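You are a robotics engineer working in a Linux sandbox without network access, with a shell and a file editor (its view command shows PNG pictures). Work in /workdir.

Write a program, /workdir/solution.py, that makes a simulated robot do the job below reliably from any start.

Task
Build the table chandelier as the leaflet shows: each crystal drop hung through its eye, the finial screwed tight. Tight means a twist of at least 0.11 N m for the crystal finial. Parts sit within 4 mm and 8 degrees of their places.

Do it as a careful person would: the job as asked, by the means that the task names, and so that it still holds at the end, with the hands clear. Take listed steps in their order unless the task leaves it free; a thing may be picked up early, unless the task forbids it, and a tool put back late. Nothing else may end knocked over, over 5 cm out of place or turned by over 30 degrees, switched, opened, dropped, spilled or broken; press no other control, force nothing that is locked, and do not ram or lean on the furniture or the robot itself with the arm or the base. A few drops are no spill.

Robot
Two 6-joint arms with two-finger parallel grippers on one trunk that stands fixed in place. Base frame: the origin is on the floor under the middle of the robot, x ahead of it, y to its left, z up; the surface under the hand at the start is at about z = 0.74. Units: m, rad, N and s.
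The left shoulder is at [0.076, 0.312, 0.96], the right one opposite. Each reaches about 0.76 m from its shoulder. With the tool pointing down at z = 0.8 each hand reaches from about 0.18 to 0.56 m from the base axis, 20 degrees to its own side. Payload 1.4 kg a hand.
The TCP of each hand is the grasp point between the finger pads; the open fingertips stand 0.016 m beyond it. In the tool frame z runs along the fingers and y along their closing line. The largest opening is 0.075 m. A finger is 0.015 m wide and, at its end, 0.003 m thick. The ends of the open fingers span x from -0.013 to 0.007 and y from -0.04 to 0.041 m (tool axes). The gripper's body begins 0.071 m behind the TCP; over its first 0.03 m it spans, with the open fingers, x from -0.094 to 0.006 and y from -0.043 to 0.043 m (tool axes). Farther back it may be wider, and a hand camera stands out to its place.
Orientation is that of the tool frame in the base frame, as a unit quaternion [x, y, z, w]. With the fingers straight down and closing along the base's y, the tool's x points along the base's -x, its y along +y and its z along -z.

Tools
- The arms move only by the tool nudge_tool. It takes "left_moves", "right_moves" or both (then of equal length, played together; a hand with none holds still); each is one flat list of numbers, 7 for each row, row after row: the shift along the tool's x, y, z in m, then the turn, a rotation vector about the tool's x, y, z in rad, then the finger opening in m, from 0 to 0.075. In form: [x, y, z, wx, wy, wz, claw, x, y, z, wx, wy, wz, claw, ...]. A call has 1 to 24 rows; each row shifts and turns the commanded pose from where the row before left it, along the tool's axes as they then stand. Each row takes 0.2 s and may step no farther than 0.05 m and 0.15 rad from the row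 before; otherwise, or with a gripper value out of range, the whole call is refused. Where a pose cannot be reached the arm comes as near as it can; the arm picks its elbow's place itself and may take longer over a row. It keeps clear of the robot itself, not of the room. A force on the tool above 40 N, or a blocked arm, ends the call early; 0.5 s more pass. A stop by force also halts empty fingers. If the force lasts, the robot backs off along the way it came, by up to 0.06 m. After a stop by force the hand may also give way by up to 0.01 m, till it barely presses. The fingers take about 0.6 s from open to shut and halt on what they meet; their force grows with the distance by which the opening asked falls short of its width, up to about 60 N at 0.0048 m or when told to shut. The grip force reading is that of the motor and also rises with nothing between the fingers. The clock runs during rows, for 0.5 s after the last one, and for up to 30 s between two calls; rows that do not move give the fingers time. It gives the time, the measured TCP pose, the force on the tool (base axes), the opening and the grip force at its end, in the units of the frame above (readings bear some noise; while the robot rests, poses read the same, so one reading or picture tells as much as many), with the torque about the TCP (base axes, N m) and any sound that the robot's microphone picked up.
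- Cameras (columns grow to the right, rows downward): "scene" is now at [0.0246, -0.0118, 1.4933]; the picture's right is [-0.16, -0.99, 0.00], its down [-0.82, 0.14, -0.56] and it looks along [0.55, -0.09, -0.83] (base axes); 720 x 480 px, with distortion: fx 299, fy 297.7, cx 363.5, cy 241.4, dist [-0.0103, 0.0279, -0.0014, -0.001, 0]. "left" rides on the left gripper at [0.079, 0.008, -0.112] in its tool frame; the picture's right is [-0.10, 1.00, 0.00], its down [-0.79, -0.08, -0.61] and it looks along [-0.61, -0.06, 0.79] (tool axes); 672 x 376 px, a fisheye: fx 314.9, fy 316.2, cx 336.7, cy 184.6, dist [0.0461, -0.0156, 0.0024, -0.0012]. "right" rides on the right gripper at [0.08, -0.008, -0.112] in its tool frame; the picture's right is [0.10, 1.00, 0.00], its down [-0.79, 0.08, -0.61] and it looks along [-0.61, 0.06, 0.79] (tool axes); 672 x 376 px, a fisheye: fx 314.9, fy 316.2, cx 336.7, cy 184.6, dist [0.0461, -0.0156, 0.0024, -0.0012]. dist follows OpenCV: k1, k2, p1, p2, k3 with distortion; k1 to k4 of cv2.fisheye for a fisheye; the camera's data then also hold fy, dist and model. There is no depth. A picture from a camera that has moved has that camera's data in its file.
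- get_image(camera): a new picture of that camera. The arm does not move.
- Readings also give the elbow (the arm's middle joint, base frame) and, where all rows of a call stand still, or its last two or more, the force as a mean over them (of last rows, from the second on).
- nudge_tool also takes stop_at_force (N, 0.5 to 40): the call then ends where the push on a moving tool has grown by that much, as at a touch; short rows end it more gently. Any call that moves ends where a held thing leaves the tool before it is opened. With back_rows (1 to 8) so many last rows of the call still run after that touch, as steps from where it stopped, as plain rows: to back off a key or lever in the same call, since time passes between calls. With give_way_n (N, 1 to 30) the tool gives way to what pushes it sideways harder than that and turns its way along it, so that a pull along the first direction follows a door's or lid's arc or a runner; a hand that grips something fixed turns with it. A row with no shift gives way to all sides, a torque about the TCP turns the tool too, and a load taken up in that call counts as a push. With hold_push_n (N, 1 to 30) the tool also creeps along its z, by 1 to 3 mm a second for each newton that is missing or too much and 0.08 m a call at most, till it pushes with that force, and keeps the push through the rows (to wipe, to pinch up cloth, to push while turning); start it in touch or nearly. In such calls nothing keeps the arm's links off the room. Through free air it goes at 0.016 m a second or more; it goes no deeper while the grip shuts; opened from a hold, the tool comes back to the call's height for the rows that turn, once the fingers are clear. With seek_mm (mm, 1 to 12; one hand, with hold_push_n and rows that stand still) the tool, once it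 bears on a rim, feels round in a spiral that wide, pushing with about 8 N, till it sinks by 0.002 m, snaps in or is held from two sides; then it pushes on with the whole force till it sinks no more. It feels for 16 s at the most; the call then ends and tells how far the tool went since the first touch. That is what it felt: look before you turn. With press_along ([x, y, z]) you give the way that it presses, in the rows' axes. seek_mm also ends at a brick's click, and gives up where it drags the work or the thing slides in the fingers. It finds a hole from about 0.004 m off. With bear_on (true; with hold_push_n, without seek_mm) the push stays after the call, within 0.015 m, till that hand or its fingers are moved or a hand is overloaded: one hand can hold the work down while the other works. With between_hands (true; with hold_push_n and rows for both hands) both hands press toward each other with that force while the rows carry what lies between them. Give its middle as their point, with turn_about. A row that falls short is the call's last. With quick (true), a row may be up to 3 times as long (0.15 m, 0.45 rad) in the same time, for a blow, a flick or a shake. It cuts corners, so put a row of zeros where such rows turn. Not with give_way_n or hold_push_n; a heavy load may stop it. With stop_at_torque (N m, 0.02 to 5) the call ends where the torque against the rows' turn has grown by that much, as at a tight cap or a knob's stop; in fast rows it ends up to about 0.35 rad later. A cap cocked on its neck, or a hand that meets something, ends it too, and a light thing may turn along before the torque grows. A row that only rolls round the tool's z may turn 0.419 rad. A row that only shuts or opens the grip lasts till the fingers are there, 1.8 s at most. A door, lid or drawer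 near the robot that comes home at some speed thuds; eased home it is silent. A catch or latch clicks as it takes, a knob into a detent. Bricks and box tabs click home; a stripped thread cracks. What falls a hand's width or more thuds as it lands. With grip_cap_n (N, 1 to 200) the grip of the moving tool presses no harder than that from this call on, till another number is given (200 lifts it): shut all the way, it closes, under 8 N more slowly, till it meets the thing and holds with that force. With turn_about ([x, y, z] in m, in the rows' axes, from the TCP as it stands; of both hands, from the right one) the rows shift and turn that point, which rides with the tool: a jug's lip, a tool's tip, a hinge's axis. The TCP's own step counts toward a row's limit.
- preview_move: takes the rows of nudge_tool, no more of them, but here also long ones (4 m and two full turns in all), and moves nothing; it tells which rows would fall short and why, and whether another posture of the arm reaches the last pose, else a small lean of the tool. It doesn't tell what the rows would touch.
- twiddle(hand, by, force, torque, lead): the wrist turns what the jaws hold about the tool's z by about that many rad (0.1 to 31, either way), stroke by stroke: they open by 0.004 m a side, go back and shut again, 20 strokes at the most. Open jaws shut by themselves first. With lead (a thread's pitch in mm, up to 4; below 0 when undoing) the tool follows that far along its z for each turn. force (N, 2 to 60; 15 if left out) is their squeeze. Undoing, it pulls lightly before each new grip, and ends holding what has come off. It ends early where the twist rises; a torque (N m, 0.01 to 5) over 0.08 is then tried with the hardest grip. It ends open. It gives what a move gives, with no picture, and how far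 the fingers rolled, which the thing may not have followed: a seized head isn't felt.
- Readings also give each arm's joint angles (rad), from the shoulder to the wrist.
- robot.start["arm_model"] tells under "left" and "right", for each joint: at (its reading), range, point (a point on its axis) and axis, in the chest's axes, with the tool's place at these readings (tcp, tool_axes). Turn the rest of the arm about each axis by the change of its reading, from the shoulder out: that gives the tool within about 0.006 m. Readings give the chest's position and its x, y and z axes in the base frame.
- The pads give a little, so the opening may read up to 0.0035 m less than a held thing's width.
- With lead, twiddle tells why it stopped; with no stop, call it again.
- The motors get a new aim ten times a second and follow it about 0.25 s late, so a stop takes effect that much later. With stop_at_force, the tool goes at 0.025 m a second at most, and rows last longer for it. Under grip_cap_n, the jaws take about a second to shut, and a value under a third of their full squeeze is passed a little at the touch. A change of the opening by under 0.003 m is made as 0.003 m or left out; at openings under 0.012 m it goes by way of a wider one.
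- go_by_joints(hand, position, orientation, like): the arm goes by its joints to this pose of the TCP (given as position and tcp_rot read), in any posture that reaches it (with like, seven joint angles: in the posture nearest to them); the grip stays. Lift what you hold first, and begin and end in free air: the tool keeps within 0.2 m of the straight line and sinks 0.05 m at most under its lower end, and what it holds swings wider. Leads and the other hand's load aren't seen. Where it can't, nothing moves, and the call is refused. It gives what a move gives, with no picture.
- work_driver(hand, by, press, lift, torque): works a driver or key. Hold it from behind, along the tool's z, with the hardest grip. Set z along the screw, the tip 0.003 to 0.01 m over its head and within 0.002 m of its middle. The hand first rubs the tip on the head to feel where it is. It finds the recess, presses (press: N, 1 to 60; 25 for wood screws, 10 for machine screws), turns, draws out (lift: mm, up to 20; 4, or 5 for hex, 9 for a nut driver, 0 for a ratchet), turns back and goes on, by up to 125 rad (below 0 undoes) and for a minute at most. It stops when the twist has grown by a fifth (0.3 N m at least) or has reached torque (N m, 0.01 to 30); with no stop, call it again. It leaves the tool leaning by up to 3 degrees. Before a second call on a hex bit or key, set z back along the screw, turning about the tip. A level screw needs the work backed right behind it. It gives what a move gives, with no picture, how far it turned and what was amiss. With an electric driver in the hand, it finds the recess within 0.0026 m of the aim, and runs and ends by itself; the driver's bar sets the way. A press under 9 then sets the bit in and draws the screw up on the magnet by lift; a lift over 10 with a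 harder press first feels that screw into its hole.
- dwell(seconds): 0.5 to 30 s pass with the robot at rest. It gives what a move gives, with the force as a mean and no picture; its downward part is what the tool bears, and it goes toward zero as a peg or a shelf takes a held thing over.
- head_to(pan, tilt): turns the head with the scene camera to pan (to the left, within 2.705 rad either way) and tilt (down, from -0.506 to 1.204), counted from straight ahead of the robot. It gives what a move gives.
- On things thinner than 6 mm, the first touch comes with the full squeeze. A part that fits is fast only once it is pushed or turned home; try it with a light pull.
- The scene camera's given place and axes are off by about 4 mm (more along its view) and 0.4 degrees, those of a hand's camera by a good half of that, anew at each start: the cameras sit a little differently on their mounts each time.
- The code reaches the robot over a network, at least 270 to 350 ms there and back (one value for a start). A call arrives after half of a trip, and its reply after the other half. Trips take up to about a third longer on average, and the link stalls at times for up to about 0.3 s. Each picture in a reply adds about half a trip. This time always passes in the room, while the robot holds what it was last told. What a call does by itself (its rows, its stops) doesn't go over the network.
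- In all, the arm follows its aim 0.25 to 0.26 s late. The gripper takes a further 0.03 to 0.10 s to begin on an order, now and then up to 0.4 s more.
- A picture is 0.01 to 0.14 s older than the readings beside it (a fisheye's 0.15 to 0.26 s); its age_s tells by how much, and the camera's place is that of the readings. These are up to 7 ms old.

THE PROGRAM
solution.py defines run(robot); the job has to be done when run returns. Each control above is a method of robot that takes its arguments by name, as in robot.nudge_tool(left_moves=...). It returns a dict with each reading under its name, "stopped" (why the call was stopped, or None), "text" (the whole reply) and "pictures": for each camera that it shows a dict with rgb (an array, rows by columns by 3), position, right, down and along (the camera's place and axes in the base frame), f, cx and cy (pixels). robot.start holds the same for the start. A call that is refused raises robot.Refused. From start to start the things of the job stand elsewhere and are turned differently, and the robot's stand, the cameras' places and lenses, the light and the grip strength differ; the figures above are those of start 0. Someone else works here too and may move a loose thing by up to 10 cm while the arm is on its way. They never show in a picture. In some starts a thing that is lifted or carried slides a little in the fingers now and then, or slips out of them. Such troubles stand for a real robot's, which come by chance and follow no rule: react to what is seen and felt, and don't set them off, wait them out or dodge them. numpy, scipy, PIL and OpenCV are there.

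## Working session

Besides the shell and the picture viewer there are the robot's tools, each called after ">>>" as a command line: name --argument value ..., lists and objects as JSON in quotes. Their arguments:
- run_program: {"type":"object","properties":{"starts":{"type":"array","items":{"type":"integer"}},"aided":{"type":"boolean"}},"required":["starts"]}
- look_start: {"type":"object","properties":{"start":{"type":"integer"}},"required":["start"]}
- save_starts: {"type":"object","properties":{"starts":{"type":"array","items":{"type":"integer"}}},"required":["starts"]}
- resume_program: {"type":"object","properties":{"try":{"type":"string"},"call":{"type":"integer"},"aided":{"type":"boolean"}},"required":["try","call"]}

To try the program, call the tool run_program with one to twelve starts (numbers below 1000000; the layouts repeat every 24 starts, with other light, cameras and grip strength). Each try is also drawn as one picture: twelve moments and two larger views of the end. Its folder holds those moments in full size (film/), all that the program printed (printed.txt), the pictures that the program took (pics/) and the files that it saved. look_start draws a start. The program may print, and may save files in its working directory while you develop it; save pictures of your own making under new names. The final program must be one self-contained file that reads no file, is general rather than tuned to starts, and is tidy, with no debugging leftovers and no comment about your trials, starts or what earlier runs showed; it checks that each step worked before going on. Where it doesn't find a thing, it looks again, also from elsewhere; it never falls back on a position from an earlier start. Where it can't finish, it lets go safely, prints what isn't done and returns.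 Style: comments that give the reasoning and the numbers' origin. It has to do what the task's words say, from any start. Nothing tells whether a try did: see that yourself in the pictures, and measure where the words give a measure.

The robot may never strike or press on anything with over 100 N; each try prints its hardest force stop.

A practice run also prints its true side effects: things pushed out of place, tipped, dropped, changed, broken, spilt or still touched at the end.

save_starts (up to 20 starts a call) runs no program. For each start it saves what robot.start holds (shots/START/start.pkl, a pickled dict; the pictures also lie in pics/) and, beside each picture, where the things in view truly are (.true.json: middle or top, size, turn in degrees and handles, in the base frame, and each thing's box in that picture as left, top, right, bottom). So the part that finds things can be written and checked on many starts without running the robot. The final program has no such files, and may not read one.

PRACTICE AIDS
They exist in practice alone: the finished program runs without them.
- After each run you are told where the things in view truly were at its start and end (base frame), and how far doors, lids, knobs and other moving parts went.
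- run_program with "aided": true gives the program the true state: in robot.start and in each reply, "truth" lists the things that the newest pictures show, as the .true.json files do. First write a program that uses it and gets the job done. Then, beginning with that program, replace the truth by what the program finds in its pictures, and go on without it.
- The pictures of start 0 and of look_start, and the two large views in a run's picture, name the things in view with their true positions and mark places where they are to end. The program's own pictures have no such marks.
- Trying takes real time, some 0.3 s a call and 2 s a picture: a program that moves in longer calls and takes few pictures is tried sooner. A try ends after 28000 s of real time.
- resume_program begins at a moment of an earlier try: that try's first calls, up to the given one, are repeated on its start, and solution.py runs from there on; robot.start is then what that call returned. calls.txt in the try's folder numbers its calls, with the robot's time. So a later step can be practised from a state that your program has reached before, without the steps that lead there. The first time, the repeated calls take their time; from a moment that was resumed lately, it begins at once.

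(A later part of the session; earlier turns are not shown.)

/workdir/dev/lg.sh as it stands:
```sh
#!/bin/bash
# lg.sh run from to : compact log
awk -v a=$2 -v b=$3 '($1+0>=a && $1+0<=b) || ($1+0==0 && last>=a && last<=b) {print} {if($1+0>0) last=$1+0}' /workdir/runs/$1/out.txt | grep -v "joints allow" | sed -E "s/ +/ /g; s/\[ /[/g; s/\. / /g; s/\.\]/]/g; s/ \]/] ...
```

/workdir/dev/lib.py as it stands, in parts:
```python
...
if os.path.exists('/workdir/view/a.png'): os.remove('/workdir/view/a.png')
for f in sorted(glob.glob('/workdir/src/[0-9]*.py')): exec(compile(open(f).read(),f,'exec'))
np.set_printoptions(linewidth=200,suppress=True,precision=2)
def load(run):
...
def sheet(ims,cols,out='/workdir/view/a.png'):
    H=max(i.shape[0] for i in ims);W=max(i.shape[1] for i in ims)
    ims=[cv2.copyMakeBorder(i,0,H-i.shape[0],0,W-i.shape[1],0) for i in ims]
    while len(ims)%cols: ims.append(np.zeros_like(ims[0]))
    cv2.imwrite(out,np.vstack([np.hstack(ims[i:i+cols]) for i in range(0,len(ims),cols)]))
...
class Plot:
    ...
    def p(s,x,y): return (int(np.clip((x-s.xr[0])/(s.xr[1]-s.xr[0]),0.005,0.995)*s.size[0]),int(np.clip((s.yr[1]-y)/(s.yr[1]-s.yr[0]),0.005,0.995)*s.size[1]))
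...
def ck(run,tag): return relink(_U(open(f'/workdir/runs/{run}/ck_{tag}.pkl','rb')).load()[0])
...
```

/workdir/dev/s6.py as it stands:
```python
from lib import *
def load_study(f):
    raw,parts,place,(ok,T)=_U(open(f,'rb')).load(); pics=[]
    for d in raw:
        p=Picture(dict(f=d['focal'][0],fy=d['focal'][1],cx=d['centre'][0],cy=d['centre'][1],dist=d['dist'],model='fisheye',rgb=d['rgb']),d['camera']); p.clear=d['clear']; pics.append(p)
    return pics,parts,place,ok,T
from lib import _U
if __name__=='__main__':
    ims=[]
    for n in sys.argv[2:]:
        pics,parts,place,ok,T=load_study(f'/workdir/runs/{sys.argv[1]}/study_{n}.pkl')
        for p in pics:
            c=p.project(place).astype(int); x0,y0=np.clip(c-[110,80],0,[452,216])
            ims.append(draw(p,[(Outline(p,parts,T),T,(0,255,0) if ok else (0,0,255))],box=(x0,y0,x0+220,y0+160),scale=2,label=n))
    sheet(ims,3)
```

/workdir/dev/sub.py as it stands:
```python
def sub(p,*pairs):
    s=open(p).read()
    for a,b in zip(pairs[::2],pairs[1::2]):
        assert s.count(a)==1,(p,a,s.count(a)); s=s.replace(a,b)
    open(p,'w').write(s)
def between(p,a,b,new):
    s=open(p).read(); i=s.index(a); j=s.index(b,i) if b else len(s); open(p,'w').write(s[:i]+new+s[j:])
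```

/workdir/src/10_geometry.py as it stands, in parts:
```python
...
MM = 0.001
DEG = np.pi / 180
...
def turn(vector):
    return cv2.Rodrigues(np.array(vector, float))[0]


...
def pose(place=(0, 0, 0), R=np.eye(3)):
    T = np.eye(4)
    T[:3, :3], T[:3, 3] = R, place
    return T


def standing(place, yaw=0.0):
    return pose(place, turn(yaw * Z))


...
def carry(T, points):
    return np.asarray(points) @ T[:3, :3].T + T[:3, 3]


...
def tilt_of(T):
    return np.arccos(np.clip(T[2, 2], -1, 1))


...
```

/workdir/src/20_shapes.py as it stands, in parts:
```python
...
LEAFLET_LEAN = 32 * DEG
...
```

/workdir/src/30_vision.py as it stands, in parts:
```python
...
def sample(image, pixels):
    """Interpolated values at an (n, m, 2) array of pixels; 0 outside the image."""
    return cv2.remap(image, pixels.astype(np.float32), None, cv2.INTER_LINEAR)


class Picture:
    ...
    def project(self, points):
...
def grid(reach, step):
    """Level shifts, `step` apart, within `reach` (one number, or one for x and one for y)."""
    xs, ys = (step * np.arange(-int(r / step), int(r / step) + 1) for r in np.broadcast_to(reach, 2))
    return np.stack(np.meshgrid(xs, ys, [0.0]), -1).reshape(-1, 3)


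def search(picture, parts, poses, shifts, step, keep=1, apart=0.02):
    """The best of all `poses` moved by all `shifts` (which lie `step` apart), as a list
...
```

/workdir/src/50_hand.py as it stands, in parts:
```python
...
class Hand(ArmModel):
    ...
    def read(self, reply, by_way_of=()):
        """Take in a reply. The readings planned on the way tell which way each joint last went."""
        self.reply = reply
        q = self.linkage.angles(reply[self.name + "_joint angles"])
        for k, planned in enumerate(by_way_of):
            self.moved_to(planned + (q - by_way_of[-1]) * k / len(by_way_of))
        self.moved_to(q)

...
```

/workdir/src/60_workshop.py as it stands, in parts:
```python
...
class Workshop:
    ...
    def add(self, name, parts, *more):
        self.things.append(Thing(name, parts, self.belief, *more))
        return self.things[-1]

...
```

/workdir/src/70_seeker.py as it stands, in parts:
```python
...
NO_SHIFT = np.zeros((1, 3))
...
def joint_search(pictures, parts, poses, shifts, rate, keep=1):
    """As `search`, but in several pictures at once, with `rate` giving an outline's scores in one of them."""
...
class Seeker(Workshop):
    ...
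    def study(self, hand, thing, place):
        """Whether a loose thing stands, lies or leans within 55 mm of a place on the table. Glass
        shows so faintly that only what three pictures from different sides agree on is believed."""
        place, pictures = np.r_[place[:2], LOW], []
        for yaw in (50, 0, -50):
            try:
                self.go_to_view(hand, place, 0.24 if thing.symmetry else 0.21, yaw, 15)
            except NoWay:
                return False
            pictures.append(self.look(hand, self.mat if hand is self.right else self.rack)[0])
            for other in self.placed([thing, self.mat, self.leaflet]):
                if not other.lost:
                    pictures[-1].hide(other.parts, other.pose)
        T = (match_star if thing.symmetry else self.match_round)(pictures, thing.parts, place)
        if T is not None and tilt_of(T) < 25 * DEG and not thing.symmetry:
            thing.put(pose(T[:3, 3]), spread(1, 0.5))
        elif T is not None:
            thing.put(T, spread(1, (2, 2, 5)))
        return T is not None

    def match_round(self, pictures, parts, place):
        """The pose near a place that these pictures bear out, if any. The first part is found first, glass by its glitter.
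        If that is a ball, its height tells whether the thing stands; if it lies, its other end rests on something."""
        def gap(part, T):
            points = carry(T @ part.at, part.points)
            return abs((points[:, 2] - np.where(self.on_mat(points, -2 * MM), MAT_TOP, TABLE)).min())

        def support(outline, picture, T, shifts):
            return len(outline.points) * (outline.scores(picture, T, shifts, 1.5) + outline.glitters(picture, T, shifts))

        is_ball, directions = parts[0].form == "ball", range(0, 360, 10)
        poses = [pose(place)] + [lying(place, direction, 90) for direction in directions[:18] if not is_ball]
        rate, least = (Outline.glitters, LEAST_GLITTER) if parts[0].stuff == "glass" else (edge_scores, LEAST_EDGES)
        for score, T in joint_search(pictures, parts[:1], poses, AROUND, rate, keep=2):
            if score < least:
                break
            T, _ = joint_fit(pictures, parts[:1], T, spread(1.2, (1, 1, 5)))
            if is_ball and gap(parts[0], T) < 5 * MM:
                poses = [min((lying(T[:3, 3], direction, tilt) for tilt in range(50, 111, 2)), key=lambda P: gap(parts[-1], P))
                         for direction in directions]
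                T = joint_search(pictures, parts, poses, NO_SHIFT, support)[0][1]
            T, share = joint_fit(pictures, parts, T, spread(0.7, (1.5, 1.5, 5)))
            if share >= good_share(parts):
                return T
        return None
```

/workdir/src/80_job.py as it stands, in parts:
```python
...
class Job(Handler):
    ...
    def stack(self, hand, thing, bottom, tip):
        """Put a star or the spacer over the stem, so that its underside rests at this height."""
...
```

View /workdir/view/a.png

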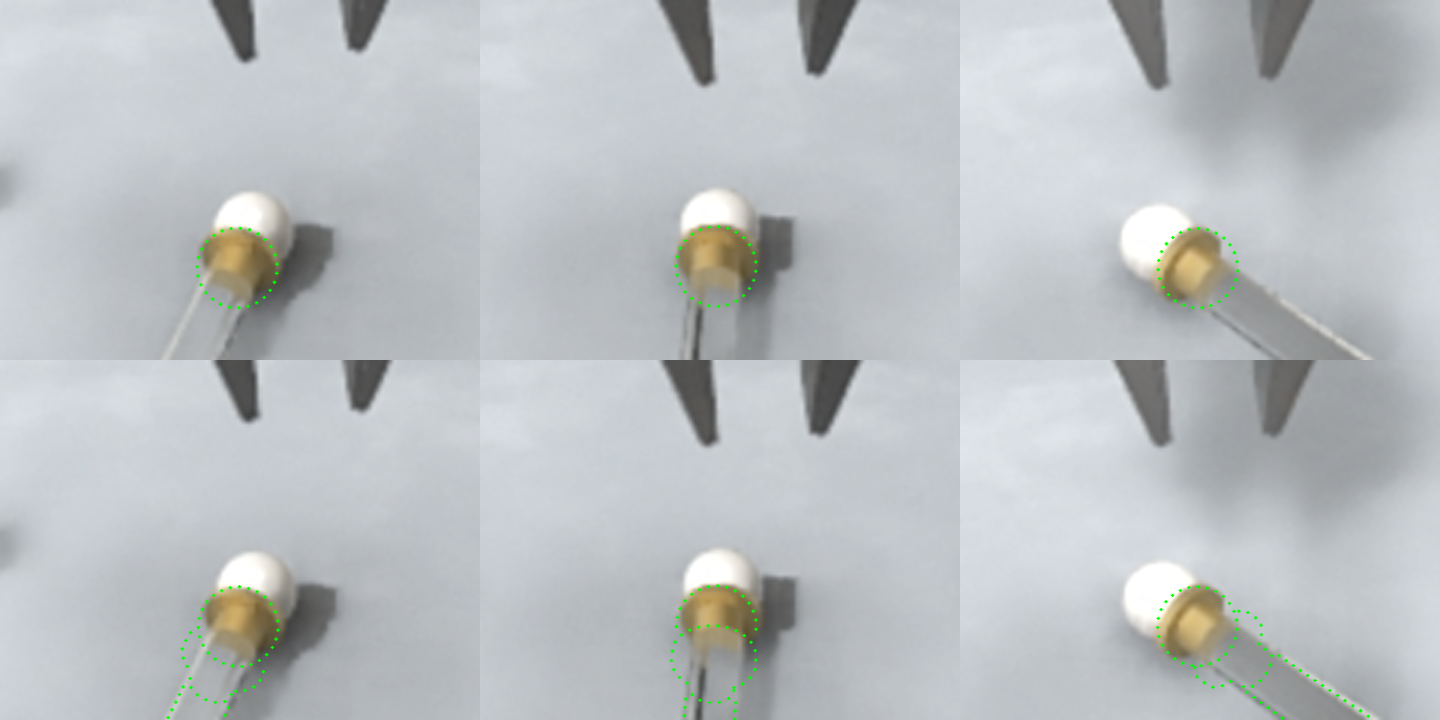

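```bash
cd /workdir && python - <<'EOF'
import glob,re,collections
for f in sorted(glob.glob('runs/*/out.txt')):
    L=open(f).read().split('\n'); last=''
    for k,l in enumerate(L):
        if re.match(r' *\d+ +\d',l): last=l[:12]
        if l.startswith('Trouble') and 'injected' not in l and re.search('slip|slid|leaves|left the|stopped',l): print(f[5:-8],last,l[13:130])
EOF
grep -h "  ! " runs/0[23]*/out.txt | cut -c13-130 | sed -E 's/[0-9.]+/N/g' | sort | uniq -c | sort -rn | head
```

```text
026_start6  541 1246.9  the finial: the right arm was stopped: stopped in row 5 (right hand): the held thing left the tool; the commanded pos
026_start6  572 1317.3  the finial: the right arm was stopped: stopped in row 8 (right hand): the held thing left the tool; the commanded pos
031_start55   49  120.3  the large star: the right arm was stopped: stopped in row 13 (right hand): the arm was blocked; the commanded pose is
032_start53   88  192.1  the large star: the right arm was stopped: stopped in row 7 (right hand): the held thing left the tool; the commanded
032_start55   50  119.8  the large star: the right arm was stopped: stopped in row 12 (right hand): the arm was blocked; the commanded pose is
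032_start55   84  184.7  the large star: the right arm was stopped: stopped in row 14 (right hand): the arm was blocked; the commanded pose is
032_start66   85  186.2  the large star: the right arm was stopped: stopped in row 8 (right hand): the held thing left the tool; the commanded
033_start72   53  126.5  the large star: the right arm was stopped: stopped in row 12 (right hand): the held thing left the tool; the commande
   1245   ! nudge_tool None stops so far: N
     10   ! go_by_joints None stops so far: N
      9   ! nudge_tool None heard: thud
      4   ! nudge_tool stopped in row N (right hand): the held thing left the tool; the commanded pose is now the measured one
      3   ! nudge_tool stopped in row N (right hand): the arm was blocked; the commanded pose is now the measured one stops s
      2   ! twiddle the arm has no room for the strokes fingers rolled: N | strokes: N | stopped: the arm has no room for 
      1   ! twiddle None fingers rolled: N | strokes: N
      1   ! nudge_tool stopped in row N (right hand): the held thing left the tool; the commanded pose is now the measured on
      1   ! nudge_tool None heard: thud, thud
```

```bash
cd /workdir && grep -nE "STUDY clear.*True|Trouble|plan clear" runs/034_start76/out.txt | tail -12 | cut -c1-150; n=$(grep -B1 "does not get where" runs/034_start76/out.txt | head -1 | awk '{print $1}'); W=140 dev/lg.sh 034_start76 $((n-14)) $((n+3))
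```

```text
651:Trouble with the clear drop: the clear drop is nowhere to be seen
930:Trouble with the clear drop: the clear drop is nowhere to be seen
1207:Trouble with the clear drop: the clear drop is nowhere to be seen
1488:Trouble with the clear drop: the clear drop is nowhere to be seen
1559:Trouble with the clear drop: the left arm does not get where it is sent
1611: 996 2364.8 STUDY clear drop [590.4  63.7 740. ] True [597.5  58.8 747. ] tilt 86 dir -30 share 0.46
1613: 996 2364.8 plan clear drop False cpu 326
1614: 996 2364.8 plan clear drop False cpu 330
1615:Trouble with the clear drop: the left hand cannot get at the clear drop
1618: 998 2373.2 plan clear drop False cpu 331
1619: 998 2373.2 plan clear drop False cpu 335
1620:Trouble with the clear drop: the left hand cannot get at the clear drop
 950 2256.4 see 950_left rack 0.91 205/611 sd [0.9 1 0.9] d [-0.2 1.2 0.5] [0.1 0 0.2]
 951 2259.6 mv l 3 at [549 73 830] [-24 30] err [0.7 0.4 -0.8] [-0.1 -0.1 -0] w 0.00 tw 0.03
 952 2259.6 see 952_left rack 0.65 103/798 sd [0.8 0.8 0.8] d [-0.1 -1.1 -0.4] [0 0 -0.1]
 953 2264.1 mv l 6 at [568 99 830] [-69 30] err [-1.5 -1 1.2] [0.1 0 -0.2] w 0.00 tw -0.00
 954 2264.1 see 954_left rack 0.76 42/1912 sd [0.9 0.9 0.9] d [-0.4 0.5 -0.5] [0 0.1 0]
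 954 2264.1 joint fit 0.32 [567.8 119.2 744.8] tilt 0
 954 2264.1 joint fit 0.16 [568 119.5 745] tilt 90
 954 2264.1 joint fit 0.72 [597.1 58.7 747] tilt 0
 954 2264.1 joint fit 0.42 [597.6 58.7 746.8] tilt 87
 954 2264.1 STUDY clear drop [590.4 63.7 740] False [590.4 153.7 740] tilt 0 dir 0 share 0.42
 954 2264.1 truth []
 955 2271.6 mv l 12 at [485 137 838] [27 15] err [-0.1 0.7 0.3] [0 -0.1 0.2] w 0.00 tw 0.01
 956 2271.6 see 956_left rack 0.84 349/572 sd [0.9 1 0.9] d [0.3 -0.7 0.4] [0 -0.1 -0.1]
 957 2275.8 mv l 6 at [461 158 862] [-18 15] err [0.1 -0.6 1.4] [-0.1 -0.1 -0.4] w 0.00 tw -0.00
 958 2275.8 see 958_left rack 0.89 479/620 sd [1 1 0.9] d [-0.1 0.5 0.2] [0 0 0.1]
 959 2279.9 mv l 6 at [475 185 862] [-63 15] err [0.3 -0.4 0.4] [0.1 0.1 -0.2] w 0.00 tw -0.03
 960 2279.9 see 960_left rack 0.86 351/811 sd [1 0.9 0.9] d [0.4 0.3 0.8] [0.1 -0.1 -0]
 960 2279.9 joint fit 0.18 [487.6 129 749.9] tilt 0
 960 2279.9 joint fit 0.07 [487.7 129.1 749.7] tilt 86
 960 2279.9 joint fit 0.21 [482.2 133.4 757] tilt 0
 960 2279.9 joint fit 0.15 [482.1 133.6 756.7] tilt 1
 960 2279.9 STUDY clear drop [500.4 153.7 740] False [590.4 153.7 740] tilt 0 dir 0 share 0.15
 960 2279.9 truth []
 961 2286.3 mv l 10 at [616 143 848] [2 30] err [0.6 1.6 1.3] [-0.1 -0.2 0.1] w 0.00 tw -0.00
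 962 2286.3 see 962_left rack 0.70 255/811 sd [0.9 0.9 0.9] d [0.2 0 -0.2] [0 0 0]
 963 2289.2 mv l 3 at [616 143 848] [2 30] err [0 0.8 0.4] [0 -0.1 0.1] w 0.00 tw -0.00
 964 2289.2 see 964_left rack 0.75 271/803 sd [0.5 0.5 0.5] d [-0.4 0.6 -0.7] [0.1 0.1 0]
Trouble with the clear drop: the left arm does not get where it is sent
 965 2293.5 WITHDRAW left None 0.014
 966 2294.6 WITHDRAW right None 0.039
```

```bash
cd /workdir/dev && cat > t3.py <<'EOF'
from lib import *
D=pickle.load(open('/workdir/runs/034_start76/dbg.pkl','rb'))
for n,name,k,r in D['replies']:
    if 961<=n<=968 and 'left_position' in r:
        print(n,name,len(k.get('left_moves',[]))//7,r['left_position'],np.round(r['left_joint angles'],2),r['left_wrist_force'],r.get('stopped'))
        if n==965: print(np.array(k['left_moves']).reshape(-1,7)*1e3)
EOF
python t3.py; grep "SURVEY" ../runs/034_start76/out.txt | tail -1 | cut -c1-420; grep -E "side effects" -r ../runs/034_start76/*.txt | head -3; W=140 ./lg.sh 034_start76 966 985 | grep -E "mv|STUDY"
```

```text
961 nudge_tool 17 [0.6202, 0.1394, 0.8514] [0.3  1.06 0.   0.78 0.79 1.73 0.26] [-4.1, 0.7, -1.5] None
963 nudge_tool 6 [0.6201, 0.139, 0.8515] [0.31 1.06 0.   0.78 0.79 1.73 0.26] [-1.7, 0.1, -1.9] None
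965 nudge_tool 12 [0.5984, 0.1852, 0.8471] [ 0.19  0.92  0.    1.04  0.71  1.42 -0.3 ] [0.9, -0.5, -3.1] None
[[ -3.7   3.5 -10.9  17.   -0.5  19.5  14. ]
 [  1.    2.3  -6.   49.8  15.9  86.   14. ]
 [ -0.3   4.2  -7.4  43.3   5.   74.   14. ]
 [  0.1   3.9  -7.5  43.3   5.1  74.   14. ]
 [ -0.4   5.5 -10.   44.7  -6.3  78.5  14. ]
 [ -0.1   5.  -10.3  44.6  -6.3  78.5  14. ]
 [  4.4  15.4   5.7  45.  -25.8  98.3  14. ]
 [  9.7   0.5  22.6 -45.   -8.  -44.6  14. ]
 [ 15.7  -3.2   8.4   7.2  34.7 -10.2  14. ]
 [  3.7  -1.3  -0.7   4.8  15.8  -2.3  14. ]
 [  0.   -0.    0.    0.   -0.   -0.   14. ]
 [-11.3   3.6 -14.4  -3.2 -31.1   8.9  14. ]]
966 go_by_joints 0 [0.5983, 0.1847, 0.8472] [ 0.19  0.92  0.    1.04  0.7   1.42 -0.3 ] [1.1, 0.6, -0.2] None
967 go_by_joints 0 [0.5983, 0.1847, 0.8472] [ 0.19  0.92  0.    1.05  0.7   1.42 -0.3 ] [-0.4, 0.0, -0.6] None
968 nudge_tool 15 [0.4731, 0.4371, 0.9488] [-0.32  0.57  0.    1.19  1.12  1.5  -0.24] [0.5, 0.8, 0.4] None
 971 2304.9 SURVEY 0.3460000000000002 [('foot', [417.0, -50.0, 740.0], 64), ('large star', [417.0, -50.0, 834.0], -26), ('small star', [482.0, -238.0, 750.0], 49), ('spacer', [529.0, -342.0, 775.0], 4), ('finial', [442.0, -431.0, 754.0], 94), ('rack', [548.0, 271.0, 740.0], 11), ('mat', [560.0, -273.0, 739.0], 4), ('leaflet', [813.0, 166.0, 740.0], 13)]
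 968 2299.8 mv l 12 at [468 438 947] [7 15] err [1.2 1.4 0.9] [0.2 -0.2 -0] w 0.00 tw -0.02
 969 2303.5 mv l 11 at [220 530 1000] [45 0] err [0.3 0.5 0.5] [0.3 -0.2 -0.1] w 0.00 tw 0.02
 972 2310.2 mv l 13 at [503 375 917] [15 17] err [-1.5 0 -1.8] [-0.2 0.2 -0.1] w 0.00 tw 0.01
 973 2314.3 mv l 12 at [562 52 830] [-9 30] err [-2.9 -1.8 0.7] [0.1 0.2 -0.1] w 0.00 tw 0.05
 975 2317.4 mv l 3 at [563 63 830] [-24 30] err [-0.8 1.3 -2.4] [0 0.3 -0] w 0.00 tw 0.00
 977 2321.9 mv l 6 at [582 89 830] [-69 30] err [-1 0.8 0.3] [0 0.2 -0.1] w 0.00 tw 0.01
 978 2321.9 STUDY clear drop [604.4 53.7 758] False [590.4 153.7 740] tilt 0 dir 0 share 0.20
 979 2329.1 mv l 12 at [595 197 892] [26 30] err [0.1 -0.6 -2.5] [0.3 0.1 0.1] w 0.00 tw -0.03
 981 2333.0 mv l 5 at [578 257 892] [-4 30] err [1.1 3.7 0.6] [0.2 -0.1 0.3] w 0.00 tw -0.01
 983 2337.1 mv l 5 at [594 317 892] [-34 30] err [-0.9 -0.6 -1.8] [0 0.2 -0.3] w 0.00 tw -0.02
 984 2337.1 STUDY clear drop [698.4 257.7 758] False [590.4 153.7 740] tilt 0 dir 0 share 0.20
 985 2343.3 mv l 11 at [538 114 848] [30 30] err [-1.3 -1 -2.7] [0.1 0.3 -0.1] w 0.00 tw -0.06
```

```bash
cd /workdir && for r in 80 74; do n=$(grep -B1 "does not go down" runs/034_start$r/out.txt | head -1 | awk '{print $1}'); echo == $r; grep -E "STEM|Trouble|claw r \(0, 200" runs/034_start$r/out.txt | head -8 | cut -c1-100;  W=130 dev/lg.sh 034_start$r $((n-13)) $((n+2)); done
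```

```text
== 80
  37   92.9 STEM 77.0
Trouble with the large star: the foot is not where it was believed to be
  76  178.9 STEM 78.0
Trouble with the large star: the large star does not go down
 158  375.5 STEM 55.5
 127 307.6 mv r 16 at [315 -169 880] [90 30] err [1.4 0 0.3] [0.2 -0.1 0.1] w 0.92 tw -0.04
 128 307.6 see 128_right foot 0.95 91/117 sd [5.9 4.8 1] d [1.4 4.4 0.1] [0 0.1 0.5]
 129 312.9 mv r 3 at [283 -159 881] [75 30] err [1 1.1 1.7] [0.3 -0.1 0] w 0.92 tw -0.05
 130 312.9 see 130_right foot 0.96 70/90 sd [1.2 1.3 1.1] d [-0.2 0.5 0.2] [0.1 0.1 0.6]
 131 318.3 mv r 3 at [279 -175 893] [75 30] err [1.6 0.7 1.1] [-0.1 -0.2 -0.1] w 0.93 tw -0.02
 132 318.3 see 132_right foot 0.91 64/80 sd [1 1 1] d [0 0 0.1] [0 0 0.3]
 133 323.8 mv r 16 at [321 -43 976] [57 35] err [1.5 0 -1.9] [0.1 0.2 0.1] w 0.94 tw 0.01
 134 323.8 see 134_right foot 0.76 13/147 sd [1.4 1.4 1.2] d [-0.7 0.6 -0.2] [0 0 -0.1]
 135 326.2 mv r 2 at [321 -44 960] [57 35] err [-0.7 -0.2 -1.2] [0 0.1 0.2] w 0.94 tw -0.03
 136 326.2 see 136_right foot 1.00 23/121 sd [1.1 1.3 1.1] d [0.6 0 0.2] [0 0 0.6]
 136 326.2 see 136_right see_load 0.64 213/378 sd [0.7 0.9 1] d [0.3 0.1 -0.1] [0.1 -0.5 -0.5]
 136 326.2 see 136_right see_load 0.65 215/378 sd [0.7 0.9 4.6] d [0.2 -0.4 0.4] [-0.2 -0.6 -0.5]
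 136 326.2 see 136_right see_load 0.35 117/379 sd [0.7 0.9 4.6] d [1.5 0.6 0.3] [-4.2 1.5 -0]
 136 326.2 see 136_right see_load 0.51 143/330 sd [0.7 0.9 4.6] d [-0.4 -0.8 0.2] [4.9 -4.2 -0.4]
 137 329.3 mv r 2 at [322 -43 955] [57 35] err [1.3 0.6 1] [0.2 -0.3 -0] w 0.92 tw -0.01
 138 331.1 mv r 2 at [322 -43 956] [58 35] err [0.5 0.5 0.3] [0.1 -0.1 0] w 0.91 tw -0.00
 139 335.4 mv r 14 at [322 -43 940] [58 35] err [7.4 7.1 11.7] [1.9 -2 -0] w 0.91 tw 0.02
Trouble with the large star: the large star does not go down
 139 335.4 WITHDRAW left None 0.0258
 140 336.4 WITHDRAW right large star 0.026
== 74
  39   98.8 STEM 41.5
  51  124.5   claw r (0, 200) -> 0.0099 54.4
Trouble with the large star: injected slip
  75  173.8 STEM 40.5
  89  205.7   claw r (0, 200) -> 0.0099 54.1
Trouble with the large star: the large star does not go down
 179  416.6 STEM 57.0
Trouble with the small star: injected slip
 130 307.6 mv r 5 at [270 -204 844] [72 45] err [0.6 -0.1 2.3] [0 -0.3 -0] w 0.95 tw -0.06
 131 307.6 see 131_right foot 0.97 89/107 sd [1.3 1 0.9] d [0.1 0.3 0.2] [0 -0.1 0]
 132 313.7 mv r 4 at [275 -189 893] [72 30] err [2.7 -0.3 4.6] [0.2 -0.6 -0] w 0.94 tw -0.06
 133 313.7 see 133_right foot 0.92 85/92 sd [1.2 1 1] d [-0.5 -0.6 -0.2] [0 0.1 0.4]
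 134 318.6 mv r 13 at [321 -64 976] [57 34] err [0.1 -0.5 1] [0 0 -0] w 0.96 tw -0.03
 135 318.6 see 135_right foot 1.00 1/103 sd [1.3 1.2 1] d [0.4 -0.1 0.1] [0 0 0]
 136 323.8 mv r 10 at [309 -213 906] [87 30] err [0 -0.6 -0.8] [-0.6 0.2 -0.6] w 1.05 tw -0.04
 137 323.8 see 137_right foot 0.98 81/83 sd [1.4 1 0.9] d [1 -0.1 0.5] [0 -0.1 0.2]
 138 329.4 mv r 16 at [321 -64 976] [57 34] err [1 0.8 0.6] [0.3 -0.1 -0.2] w 1.03 tw 0.03
 139 329.4 see 139_right foot 0.00 0/102 sd [1.2 1.2 0.9] d [0 0 0] [0 0 0]
 140 331.9 mv r 2 at [321 -64 960] [57 34] err [0.4 0.8 1.2] [0.1 -0.1 0.1] w 1.03 tw 0.01
 141 331.9 see 141_right foot 1.00 4/95 sd [1.2 1.1 0.9] d [-0.7 0.1 -0.2] [0 0.1 -0]
 141 331.9 see 141_right see_load 0.64 178/311 sd [0.7 0.9 1] d [0.4 0.6 0.1] [0.6 -1 -1.1]
 141 331.9 see 141_right see_load 0.65 181/310 sd [0.7 0.9 4.6] d [0.2 0.7 -0.5] [0.1 -0.2 0.1]
 141 331.9 see 141_right see_load 0.64 189/327 sd [0.7 0.9 4.6] d [0.2 0.7 -0.5] [-5.8 3.6 0.2]
 141 331.9 see 141_right see_load 0.38 87/255 sd [0.7 0.9 4.6] d [-0.3 0.5 -1.8] [3.6 -3.5 0.1]
 142 335.2 mv r 2 at [322 -64 956] [57 34] err [0.2 0.5 -0.3] [0 0.1 0.1] w 1.03 tw -0.00
 143 339.2 mv r 13 at [321 -64 941] [57 34] err [7.2 7.1 11] [1.6 -1.8 0.2] w 1.03 tw 0.02
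Trouble with the large star: the large star does not go down
 143 339.2 WITHDRAW left None 0.0751
 144 340.3 WITHDRAW right large star 0.0258
```

```bash
cd /workdir && ls shots | tr '\n' ' '; ls shots/3 shots/3/pics; cat > dev/t4.py <<'EOF'
from lib import *
ims=[]
for r in sorted(glob.glob('/workdir/runs/034_start*'))+sorted(glob.glob('/workdir/runs/032_start*')):
    f=sorted(glob.glob(r+'/pics/*scene.png'))[1]; j=json.load(open(f[:-4]+'.json'))
    L=[l for l in open(r+'/out.txt') if 'SURVEY' in l][0]; lf=eval(L[L.index('[('):])[-1]
    rgb=cv2.imread(f)[...,::-1]; j['rgb']=rgb; p=Picture(j)
    T=standing(np.array(lf[1])*MM,lf[2]*DEG)@pose(R=turn(LEAFLET_LEAN*Y))
    ys,zs=np.meshgrid(np.linspace(0.21,-0.21,300),np.linspace(0.297,0,212))
    im=sample(p.rgb,p.project(carry(T,np.stack([0*ys,ys,zs],-1))))[...,::-1].astype(np.uint8).copy()
    cv2.putText(im,r[-2:],(4,16),0,0.6,(0,0,255),2); ims.append(im)
sheet(ims,5)
EOF
cd dev && python t4.py
```

```text
0 1 10 11 12 13 14 15 16 17 18 19 2 20 21 22 23 3 4 5 6 7 8 9 shots/3:
pics
start.pkl

shots/3/pics:
000_left.json
000_left.png
000_left.true.json
000_right.json
000_right.png
000_right.true.json
000_scene.json
000_scene.png
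000_scene.true.json
```

View /workdir/view/a.png

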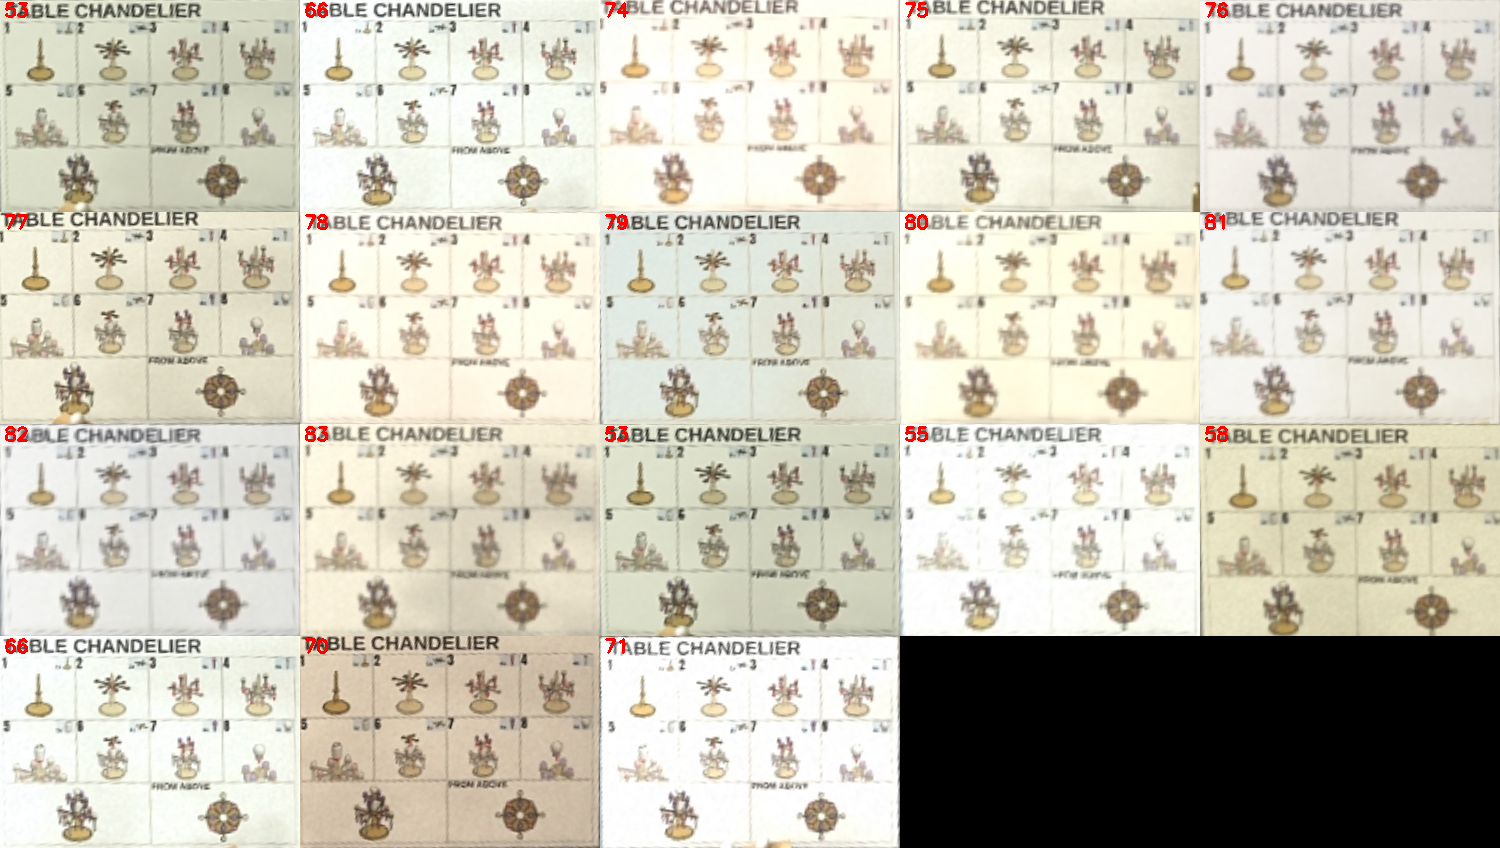

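```bash
cd /workdir/dev && cat > ed.py <<'EOF'
from sub import *
S='/workdir/src/'
sub(S+'70_seeker.py',
'''        is_ball, directions = parts[0].form == "ball", range(0, 360, 10)
''','''        is_ball, is_glass, directions = parts[0].form == "ball", parts[0].stuff == "glass", range(0, 360, 10)
''',
'if parts[0].stuff == "glass" else (edge','if is_glass else (edge',
'''                T = joint_search(pictures, parts, poses, NO_SHIFT, support)[0][1]
''','''                # What was taken for a drop's bead may be the collar beside it.
                T = joint_search(pictures, parts, poses, NO_SHIFT if is_glass else grid(14 * MM, 2 * MM), support)[0][1]
''',
'''        for yaw in (50, 0, -50):
            try:''','''        # Something may stand in the way, so after failures it is looked at from other sides.
        for yaw in np.array([50, 0, -50]) + (self.failures > 1) * self.chance.uniform(-45, 45):
            try:''')
EOF
python ed.py; cat > t1.py <<'EOF'
from s6 import *
import lib,re
for run,key,cnt in (('034_start76','STUDY clear',14),('033_start72','STUDY pink',3),('034_start78','STUDY pink',2)):
  job=ck(run,sorted(int(f.split('_')[-1][:-4]) for f in glob.glob(f'/workdir/runs/{run}/ck_*'))[1])
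  ns=[int(l.split()[0]) for l in open(f'/workdir/runs/{run}/out.txt') if key in l][:cnt]
  for n in ns:
    if not os.path.exists(f'/workdir/runs/{run}/study_{n}.pkl'): continue
    pics,parts,place,ok,T=load_study(f'/workdir/runs/{run}/study_{n}.pkl')
    t=time.time(); R=[]; _jf=lib.__dict__.setdefault('_jf0',lib.joint_fit)
    def jf(*a):
        r=_jf(*a); R.append(round(float(r[1]),2)); return r
    lib.joint_fit=jf
    r=job.match_round(pics,parts,place)
    print(n,(place*1e3).round(),R,r is not None and ((r[:3,3]*1e3).round(),r[:3,2],round(tilt_of(r)/DEG)),'%.1f'%(time.time()-t))
EOF
python t1.py
```

```text
259 [604.  54. 758.] [0.48, 0.61] (array([607.,  52., 747.]), array([ 0.85, -0.52,  0.06]), 86) 1.6
265 [698. 258. 758.] [] False 0.4
271 [590. 154. 758.] [0.39, 0.17, 0.26, 0.12] False 2.4
277 [590.  64. 758.] [0.21, 0.16, 0.68, 0.83] (array([607.,  52., 747.]), array([ 0.85, -0.52,  0.06]), 86) 2.6
284 [500. 154. 758.] [0.18, 0.06, 0.29, 0.21] False 1.9
290 [680. 154. 758.] [0.28, 0.11, 0.3, 0.1] False 1.5
296 [590. 244. 758.] [] False 0.5
302 [500.  64. 758.] [0.26, 0.12, 0.15, 0.1] False 2.2
308 [680.  64. 758.] [0.36, 0.13, 0.32, 0.12] False 1.4
314 [500. 244. 758.] [] False 0.5
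320 [680. 244. 758.] [] False 0.4
326 [590. -26. 758.] [0.19, 0.06, 0.14, 0.05] False 0.7
332 [410. 154. 758.] [] False 0.5
338 [770. 154. 758.] [0.24, 0.15, 0.35, 0.17] False 0.5
249 [312. 123. 758.] [0.92, 0.79] (array([315., 127., 748.]), array([-0.02,  1.  ,  0.08]), 86) 1.4
255 [310.  73. 758.] [0.86, 0.78] (array([315., 127., 748.]), array([-0.  ,  1.  ,  0.06]), 87) 1.4
261 [398.  87. 758.] [] False 0.5
196 [549. 108. 758.] [0.24, 0.16, 0.35, 0.46] False 2.1
202 [499. 118. 758.] [0.12, 0.2] False 1.4
```

```bash
cd /workdir && cat dev/tw.py; cat > dev/tw2.py <<'EOF'
import glob,re,numpy as np
for f in sorted(glob.glob('/workdir/runs/03[0-9]*/out.txt')):
    L=open(f).read().split('\n')
    if not any('The chandelier is built' in l for l in L): continue
    tw=[]; 
    for l in L:
        m=re.search(r' mv r .* w -([12]\.\d+) tw (-?\d\.\d+)',l)
        if m: tw.append(float(m.group(2)))
    tw=np.array(tw); free=tw[:-3]
    m3=np.min([free[:-2],free[1:-1],free[2:]],0)
    print(f[14:-8],len(tw),'mean %.3f sd %.3f max %.2f max3 %.2f n>.17 %d'%(free.mean(),free.std(),free.max(),m3.max(),(free>0.17).sum()),tw[-8:])
EOF
python dev/tw2.py
```

```text
import sys,glob,re,numpy as np
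for r in sys.argv[1:]:
  for f in sorted(glob.glob(f'/workdir/runs/{r}*/out.txt')):
    L=open(f).read().split('\n'); S=[]; on=False; k=max([i for i,l in enumerate(L) if 'plan finial' in l] or [1e9])
    if k>1e8: continue
    for l in L[k:]:
        if 'claw r (0, 25)' in l: on=True; S.append([])
        elif 'claw r' in l: on=False
        elif on and ' mv r' in l: S[-1].append((float(l.split('tw')[1]),re.findall(r'\[(.*?)\]',l)[1].split(),float(l.split()[1])))
    S=S[1:]
    if len(S)<4: continue
    free=np.array([t for s in S[:-2] for t,_,_ in s]); tot=sum(abs(float(s[0][1][0])-float(s[-1][1][0]))+20 for s in S)
    print(f.split('/')[-2],'pitch',S[0][0][1][1],'strokes',len(S),'x',len(S[0]),'turns %.1f'%(tot/360),'%.0fs'%(S[-1][-1][2]-S[0][0][2]),'free %.3f sd %.3f max %.2f'%(free.mean(),free.std(),free.max()),'| last',' '.join('%.2f'%t for s in S[-2:] for t,_,_ in s)[-45:])/workdir/dev/tw2.py:11: RuntimeWarning: Mean of empty slice.
  print(f[14:-8],len(tw),'mean %.3f sd %.3f max %.2f max3 %.2f n>.17 %d'%(free.mean(),free.std(),free.max(),m3.max(),(free>0.17).sum()),tw[-8:])
numpy/_core/_methods.py:144: RuntimeWarning: invalid value encountered in scalar divide
  ret = ret.dtype.type(ret / rcount)
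numpy/_core/_methods.py:222: RuntimeWarning: Degrees of freedom <= 0 for slice
  ret = _var(a, axis=axis, dtype=dtype, out=out, ddof=ddof,
numpy/_core/_methods.py:180: RuntimeWarning: invalid value encountered in divide
  arrmean = um.true_divide(arrmean, div, out=arrmean,
numpy/_core/_methods.py:214: RuntimeWarning: invalid value encountered in scalar divide
  ret = ret.dtype.type(ret / rcount)
Traceback (most recent call last):
  File "/workdir/dev/tw2.py", line 11, in <module>
    print(f[14:-8],len(tw),'mean %.3f sd %.3f max %.2f max3 %.2f n>.17 %d'%(free.mean(),free.std(),free.max(),m3.max(),(free>0.17).sum()),tw[-8:])
                                                                                                   ~~~~~~~~^^
ValueError: zero-size array to reduction operation maximum which has no identity
```

```bash
cd /workdir && python dev/tw.py 031 032 033 034
```

```text
031_start50 pitch 10. strokes 14 x 8 turns 6.1 554s free 0.012 sd 0.037 max 0.10 | last 0.03 0.05 -0.03 0.02 0.04 0.13 0.32 0.36 0.41
031_start53 pitch 10. strokes 14 x 8 turns 6.0 561s free 0.021 sd 0.034 max 0.11 | last 0.06 0.07 0.06 -0.02 0.08 0.08 0.23 0.29 0.33
031_start55 pitch 15. strokes 19 x 6 turns 6.1 636s free 0.024 sd 0.045 max 0.11 | last 0.01 0.00 0.04 0.04 0.13 0.30 0.18 0.24 0.31
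031_start57 pitch 10. strokes 14 x 8 turns 6.0 555s free 0.019 sd 0.040 max 0.14 | last 00 -0.01 0.01 -0.00 -0.03 0.15 0.26 0.28 0.28
031_start58 pitch 15. strokes 19 x 6 turns 6.1 607s free -0.007 sd 0.040 max 0.07 | last  0.03 0.06 0.15 0.30 0.28 0.17 0.23 0.23 0.32
031_start60 pitch 10. strokes 14 x 8 turns 6.0 576s free 0.018 sd 0.036 max 0.11 | last 0.02 0.06 -0.04 0.01 0.11 0.16 0.24 0.27 0.29
031_start61 pitch 10. strokes 14 x 8 turns 6.1 549s free 0.005 sd 0.035 max 0.08 | last 0.02 -0.04 0.02 0.07 0.12 0.17 0.34 0.32 0.39
031_start62 pitch 10. strokes 14 x 8 turns 6.0 575s free 0.016 sd 0.039 max 0.09 | last 0.03 -0.01 0.00 0.03 0.17 0.16 0.22 0.25 0.19
031_start63 pitch 10. strokes 14 x 8 turns 6.0 571s free 0.012 sd 0.037 max 0.11 | last 03 -0.03 -0.05 0.00 -0.00 0.16 0.26 0.29 0.32
031_start64 pitch 10. strokes 14 x 8 turns 6.0 546s free 0.014 sd 0.038 max 0.11 | last  0.00 0.01 0.06 0.00 0.06 0.10 0.26 0.32 0.33
031_start68 pitch 10. strokes 19 x 6 turns 6.1 622s free -0.004 sd 0.027 max 0.07 | last 0.05 0.06 -0.02 0.01 0.12 0.17 0.32 0.24 0.22
032_start55 pitch 15. strokes 18 x 6 turns 6.0 579s free 0.013 sd 0.044 max 0.10 | last 01 -0.00 -0.05 -0.01 0.09 0.04 0.20 0.21 0.22
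032_start58 pitch 10. strokes 14 x 8 turns 6.0 569s free -0.002 sd 0.036 max 0.08 | last 03 -0.02 -0.01 0.00 -0.03 0.07 0.30 0.26 0.31
032_start71 pitch 10. strokes 14 x 8 turns 6.1 604s free 0.006 sd 0.036 max 0.10 | last 0.02 -0.01 0.02 0.04 0.04 0.08 0.22 0.24 0.26
033_start55 pitch 15. strokes 18 x 6 turns 6.0 616s free 0.011 sd 0.041 max 0.10 | last 0.02 0.03 -0.09 0.01 0.02 0.11 0.25 0.28 0.32
033_start70 pitch 10. strokes 14 x 8 turns 6.0 570s free 0.008 sd 0.037 max 0.12 | last 0.05 0.03 -0.05 0.03 0.09 0.11 0.32 0.35 0.33
033_start72 pitch 10. strokes 14 x 8 turns 6.0 576s free 0.009 sd 0.036 max 0.09 | last .03 -0.05 -0.03 0.04 0.11 0.14 0.38 0.31 0.38
033_start73 pitch 10. strokes 14 x 8 turns 6.0 562s free 0.009 sd 0.030 max 0.07 | last 0.02 -0.02 0.04 0.04 0.08 0.09 0.18 0.18 0.22
034_start53 pitch 10. strokes 14 x 8 turns 6.0 550s free 0.001 sd 0.035 max 0.09 | last 00 -0.03 -0.03 -0.04 0.03 0.05 0.23 0.25 0.28
034_start66 pitch 10. strokes 14 x 8 turns 6.0 570s free 0.044 sd 0.036 max 0.11 | last  0.04 0.06 0.10 0.09 0.20 0.16 0.25 0.20 0.20
034_start75 pitch 10. strokes 14 x 8 turns 6.0 561s free 0.012 sd 0.035 max 0.08 | last .02 -0.04 -0.02 0.08 0.07 0.16 0.28 0.32 0.30
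034_start77 pitch 10. strokes 14 x 8 turns 6.0 580s free 0.004 sd 0.035 max 0.09 | last  0.05 0.07 0.05 0.06 0.01 0.04 0.28 0.28 0.34
034_start79 pitch 15. strokes 19 x 6 turns 6.1 589s free 0.007 sd 0.040 max 0.08 | last 0.01 -0.05 0.01 0.05 0.16 0.24 0.27 0.30 0.39
034_start80 pitch 10. strokes 14 x 8 turns 6.0 570s free -0.012 sd 0.035 max 0.07 | last 02 -0.04 -0.00 0.06 -0.02 0.15 0.34 0.28 0.35
034_start81 pitch 10. strokes 14 x 8 turns 6.0 560s free 0.016 sd 0.034 max 0.11 | last -0.03 0.01 0.04 0.05 0.01 0.08 0.18 0.22 0.23
034_start82 pitch 10. strokes 14 x 8 turns 6.0 569s free 0.023 sd 0.031 max 0.12 | last 08 -0.01 -0.01 -0.04 0.04 0.08 0.25 0.32 0.42
034_start83 pitch 15. strokes 19 x 6 turns 6.1 637s free 0.004 sd 0.044 max 0.10 | last 0.03 0.05 0.09 -0.01 0.03 0.28 0.31 0.35 0.38
```

```bash
cd /workdir && cat src/*.py > /tmp/all.py && python - <<'EOF'
import ast,re,collections
s=open('/tmp/all.py').read(); t=ast.parse(s)
defs=set()
for n in ast.walk(t):
    if isinstance(n,(ast.FunctionDef,ast.ClassDef)): defs.add(n.name)
    if isinstance(n,ast.Name) and isinstance(n.ctx,ast.Store): defs.add(n.id)
    if isinstance(n,ast.Attribute) and isinstance(n.ctx,ast.Store): defs.add(n.attr)
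loads=collections.Counter()
for n in ast.walk(t):
    if isinstance(n,ast.Name) and isinstance(n.ctx,ast.Load): loads[n.id]+=1
    if isinstance(n,ast.Attribute) and isinstance(n.ctx,ast.Load): loads[n.attr]+=1
print(sorted(d for d in defs if not loads[d]))
for f in ast.walk(t):
    if isinstance(f,ast.FunctionDef):
        used={n.id for n in ast.walk(f) if isinstance(n,ast.Name) and isinstance(n.ctx,ast.Load)}
        un=[a.arg for a in f.args.args if a.arg not in used and a.arg!='self']+[n.id for n in ast.walk(f) if isinstance(n,ast.Name) and isinstance(n.ctx,ast.Store) and n.id not in used and n.id!='_']
        if un: print(f.name,un)
L=s.split('\n'); print(len(L),max(map(len,L)),sum(len(l)>120 for l in L),sum(len(l)>130 for l in L))
EOF
awk 'length>120 {print FILENAME": "FNR": "length}' src/*.py | wc -l
```

```text
['_', 'friction']
2276 132 27 4
27
```

```bash
cd /workdir && awk 'length>120 {print FILENAME":"FNR": "$0}' src/*.py | sed 's/src\///'
```

```text
20_shapes.py:158:             corners = [(x, sign * (opening / 2 + y), z) for z, far, *ys in FINGER[k:k + 2] for x in (far, 7 * MM) for y in ys]
30_vision.py:166:         found = found[(inside <= layer) & (outside <= layer) & ((stuffs[outside] != stuffs[layer]) | (outside == layer))]
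40_belief.py:73:         return v[self.offset] + v[self.sag] * self.linkage.weight_torques(q) - v[self.backlash] * way + v[self.remainder]
50_hand.py:165:         return pose(self.reply[self.name + "_position"], Rotation.from_quat(self.reply[self.name + "_tcp_rot"]).as_matrix())
50_hand.py:322:         return parts + [block("dark", mm(-45, 45), mm(-45, 45), (-0.03, norm(b - a) + 0.03), pose(a, turn_between(Z, b - a)))
60_workshop.py:43:         self.large_star = self.add("large star", star_parts([*EYES["pink"], *EYES["clear"]]), np.pi / 2, LARGE_STAR_HOLD)
60_workshop.py:100:         """True if the picture shows the thing where it may be, False if it doesn't, None if too little of it is in view."""
60_workshop.py:108:         fit = locate(picture, self.whole(thing) if len(group) > 1 else thing.parts, sighting.expected, sighting.doubt, others)
60_workshop.py:130:         for far, side, lean in product((0, -0.03, 0.03, -0.06, 0.06, 0.1, 0.14), range(-90, 91, 15), range(-15, 61, 15)):
60_workshop.py:159:         return best_fit(Fit(picture, parts, T, on_table(10, 6)) for _, T in sorted(finds, key=lambda find: -find[0])[:4])
60_workshop.py:190:                 near = near[np.abs(cloud[near, axis] - (low + high)[axis] / 2) < (high - low)[axis] / 2 + WIDE_BERTH + extra[near]]
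60_workshop.py:208:         for back, lean in sorted(product(np.arange(0, 0.2, 0.02), (0, 12, 24, 36)), key=lambda way: way[0] + way[1] * 1.5 * MM):
70_seeker.py:110:             nearest = min(carry(thing.pose, thing.parts[0].points)[:, 0].min() for thing in (self.mat, self.rack, self.foot))
70_seeker.py:111:             self.table_edge = self.front_edge(picture, self.foot.place[1], max(nearest, self.foot.place[0] - 0.16) - 15 * MM)
70_seeker.py:247:         """The pose near a place that these pictures bear out, if any. The first part is found first, glass by its glitter.
70_seeker.py:254:             return len(outline.points) * (outline.scores(picture, T, shifts, 1.5) + outline.glitters(picture, T, shifts))
70_seeker.py:264:                 poses = [min((lying(T[:3, 3], direction, tilt) for tilt in range(50, 111, 2)), key=lambda P: gap(parts[-1], P))
75_handler.py:28:         """The tool's pose with the load at this height. Once it is in, it takes its base along to the middle of that one's play."""
75_handler.py:47:         """1 if these tool poses are well within reach and 10 mm clear of all but the thing; 0 or less if they won't do."""
75_handler.py:110:         """`grip` is the tool's pose in the thing's frame, `approach` the way from there to where the hand waits first."""
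75_handler.py:215:             self.pick_up(hand, thing, fitting.pitches, fitting.targets, fitting.rise, entrance + 15 * MM if thing.base else LIFT)
80_job.py:29:             room = 0.072 if thing is self.mat or thing.place[2] > TABLE + 5 * MM and self.on_mat(thing.place, 0) else 0.115
80_job.py:34:         strain = [norm((places - hand.linkage.base)[:, :2]) / reach for hand, reach in ((self.right, 0.42), (self.left, 0.48))]
80_job.py:101:         self.install(hand, thing, Fitting(self.foot, [pose((bottom - tip) * Z)], tip * Z, depths, guides, (20, 30, 35, 40, 45, 50)))
80_job.py:140:                   if self.ease(hand, [swung(middle, self.foot.place, angle * share) for share in (0.5, 1)], self.finial) > 0.1]
80_job.py:236:             hand.run(np.linspace(hand.true_q, self.raised(hand, hand.true_q, rise), 10) if path is None else path, 0.03, free=False)
80_job.py:314:               if thing.hold and thing is not job.foot and not thing.built_in] + ["the finial is not tight"] * (not job.tight)
```

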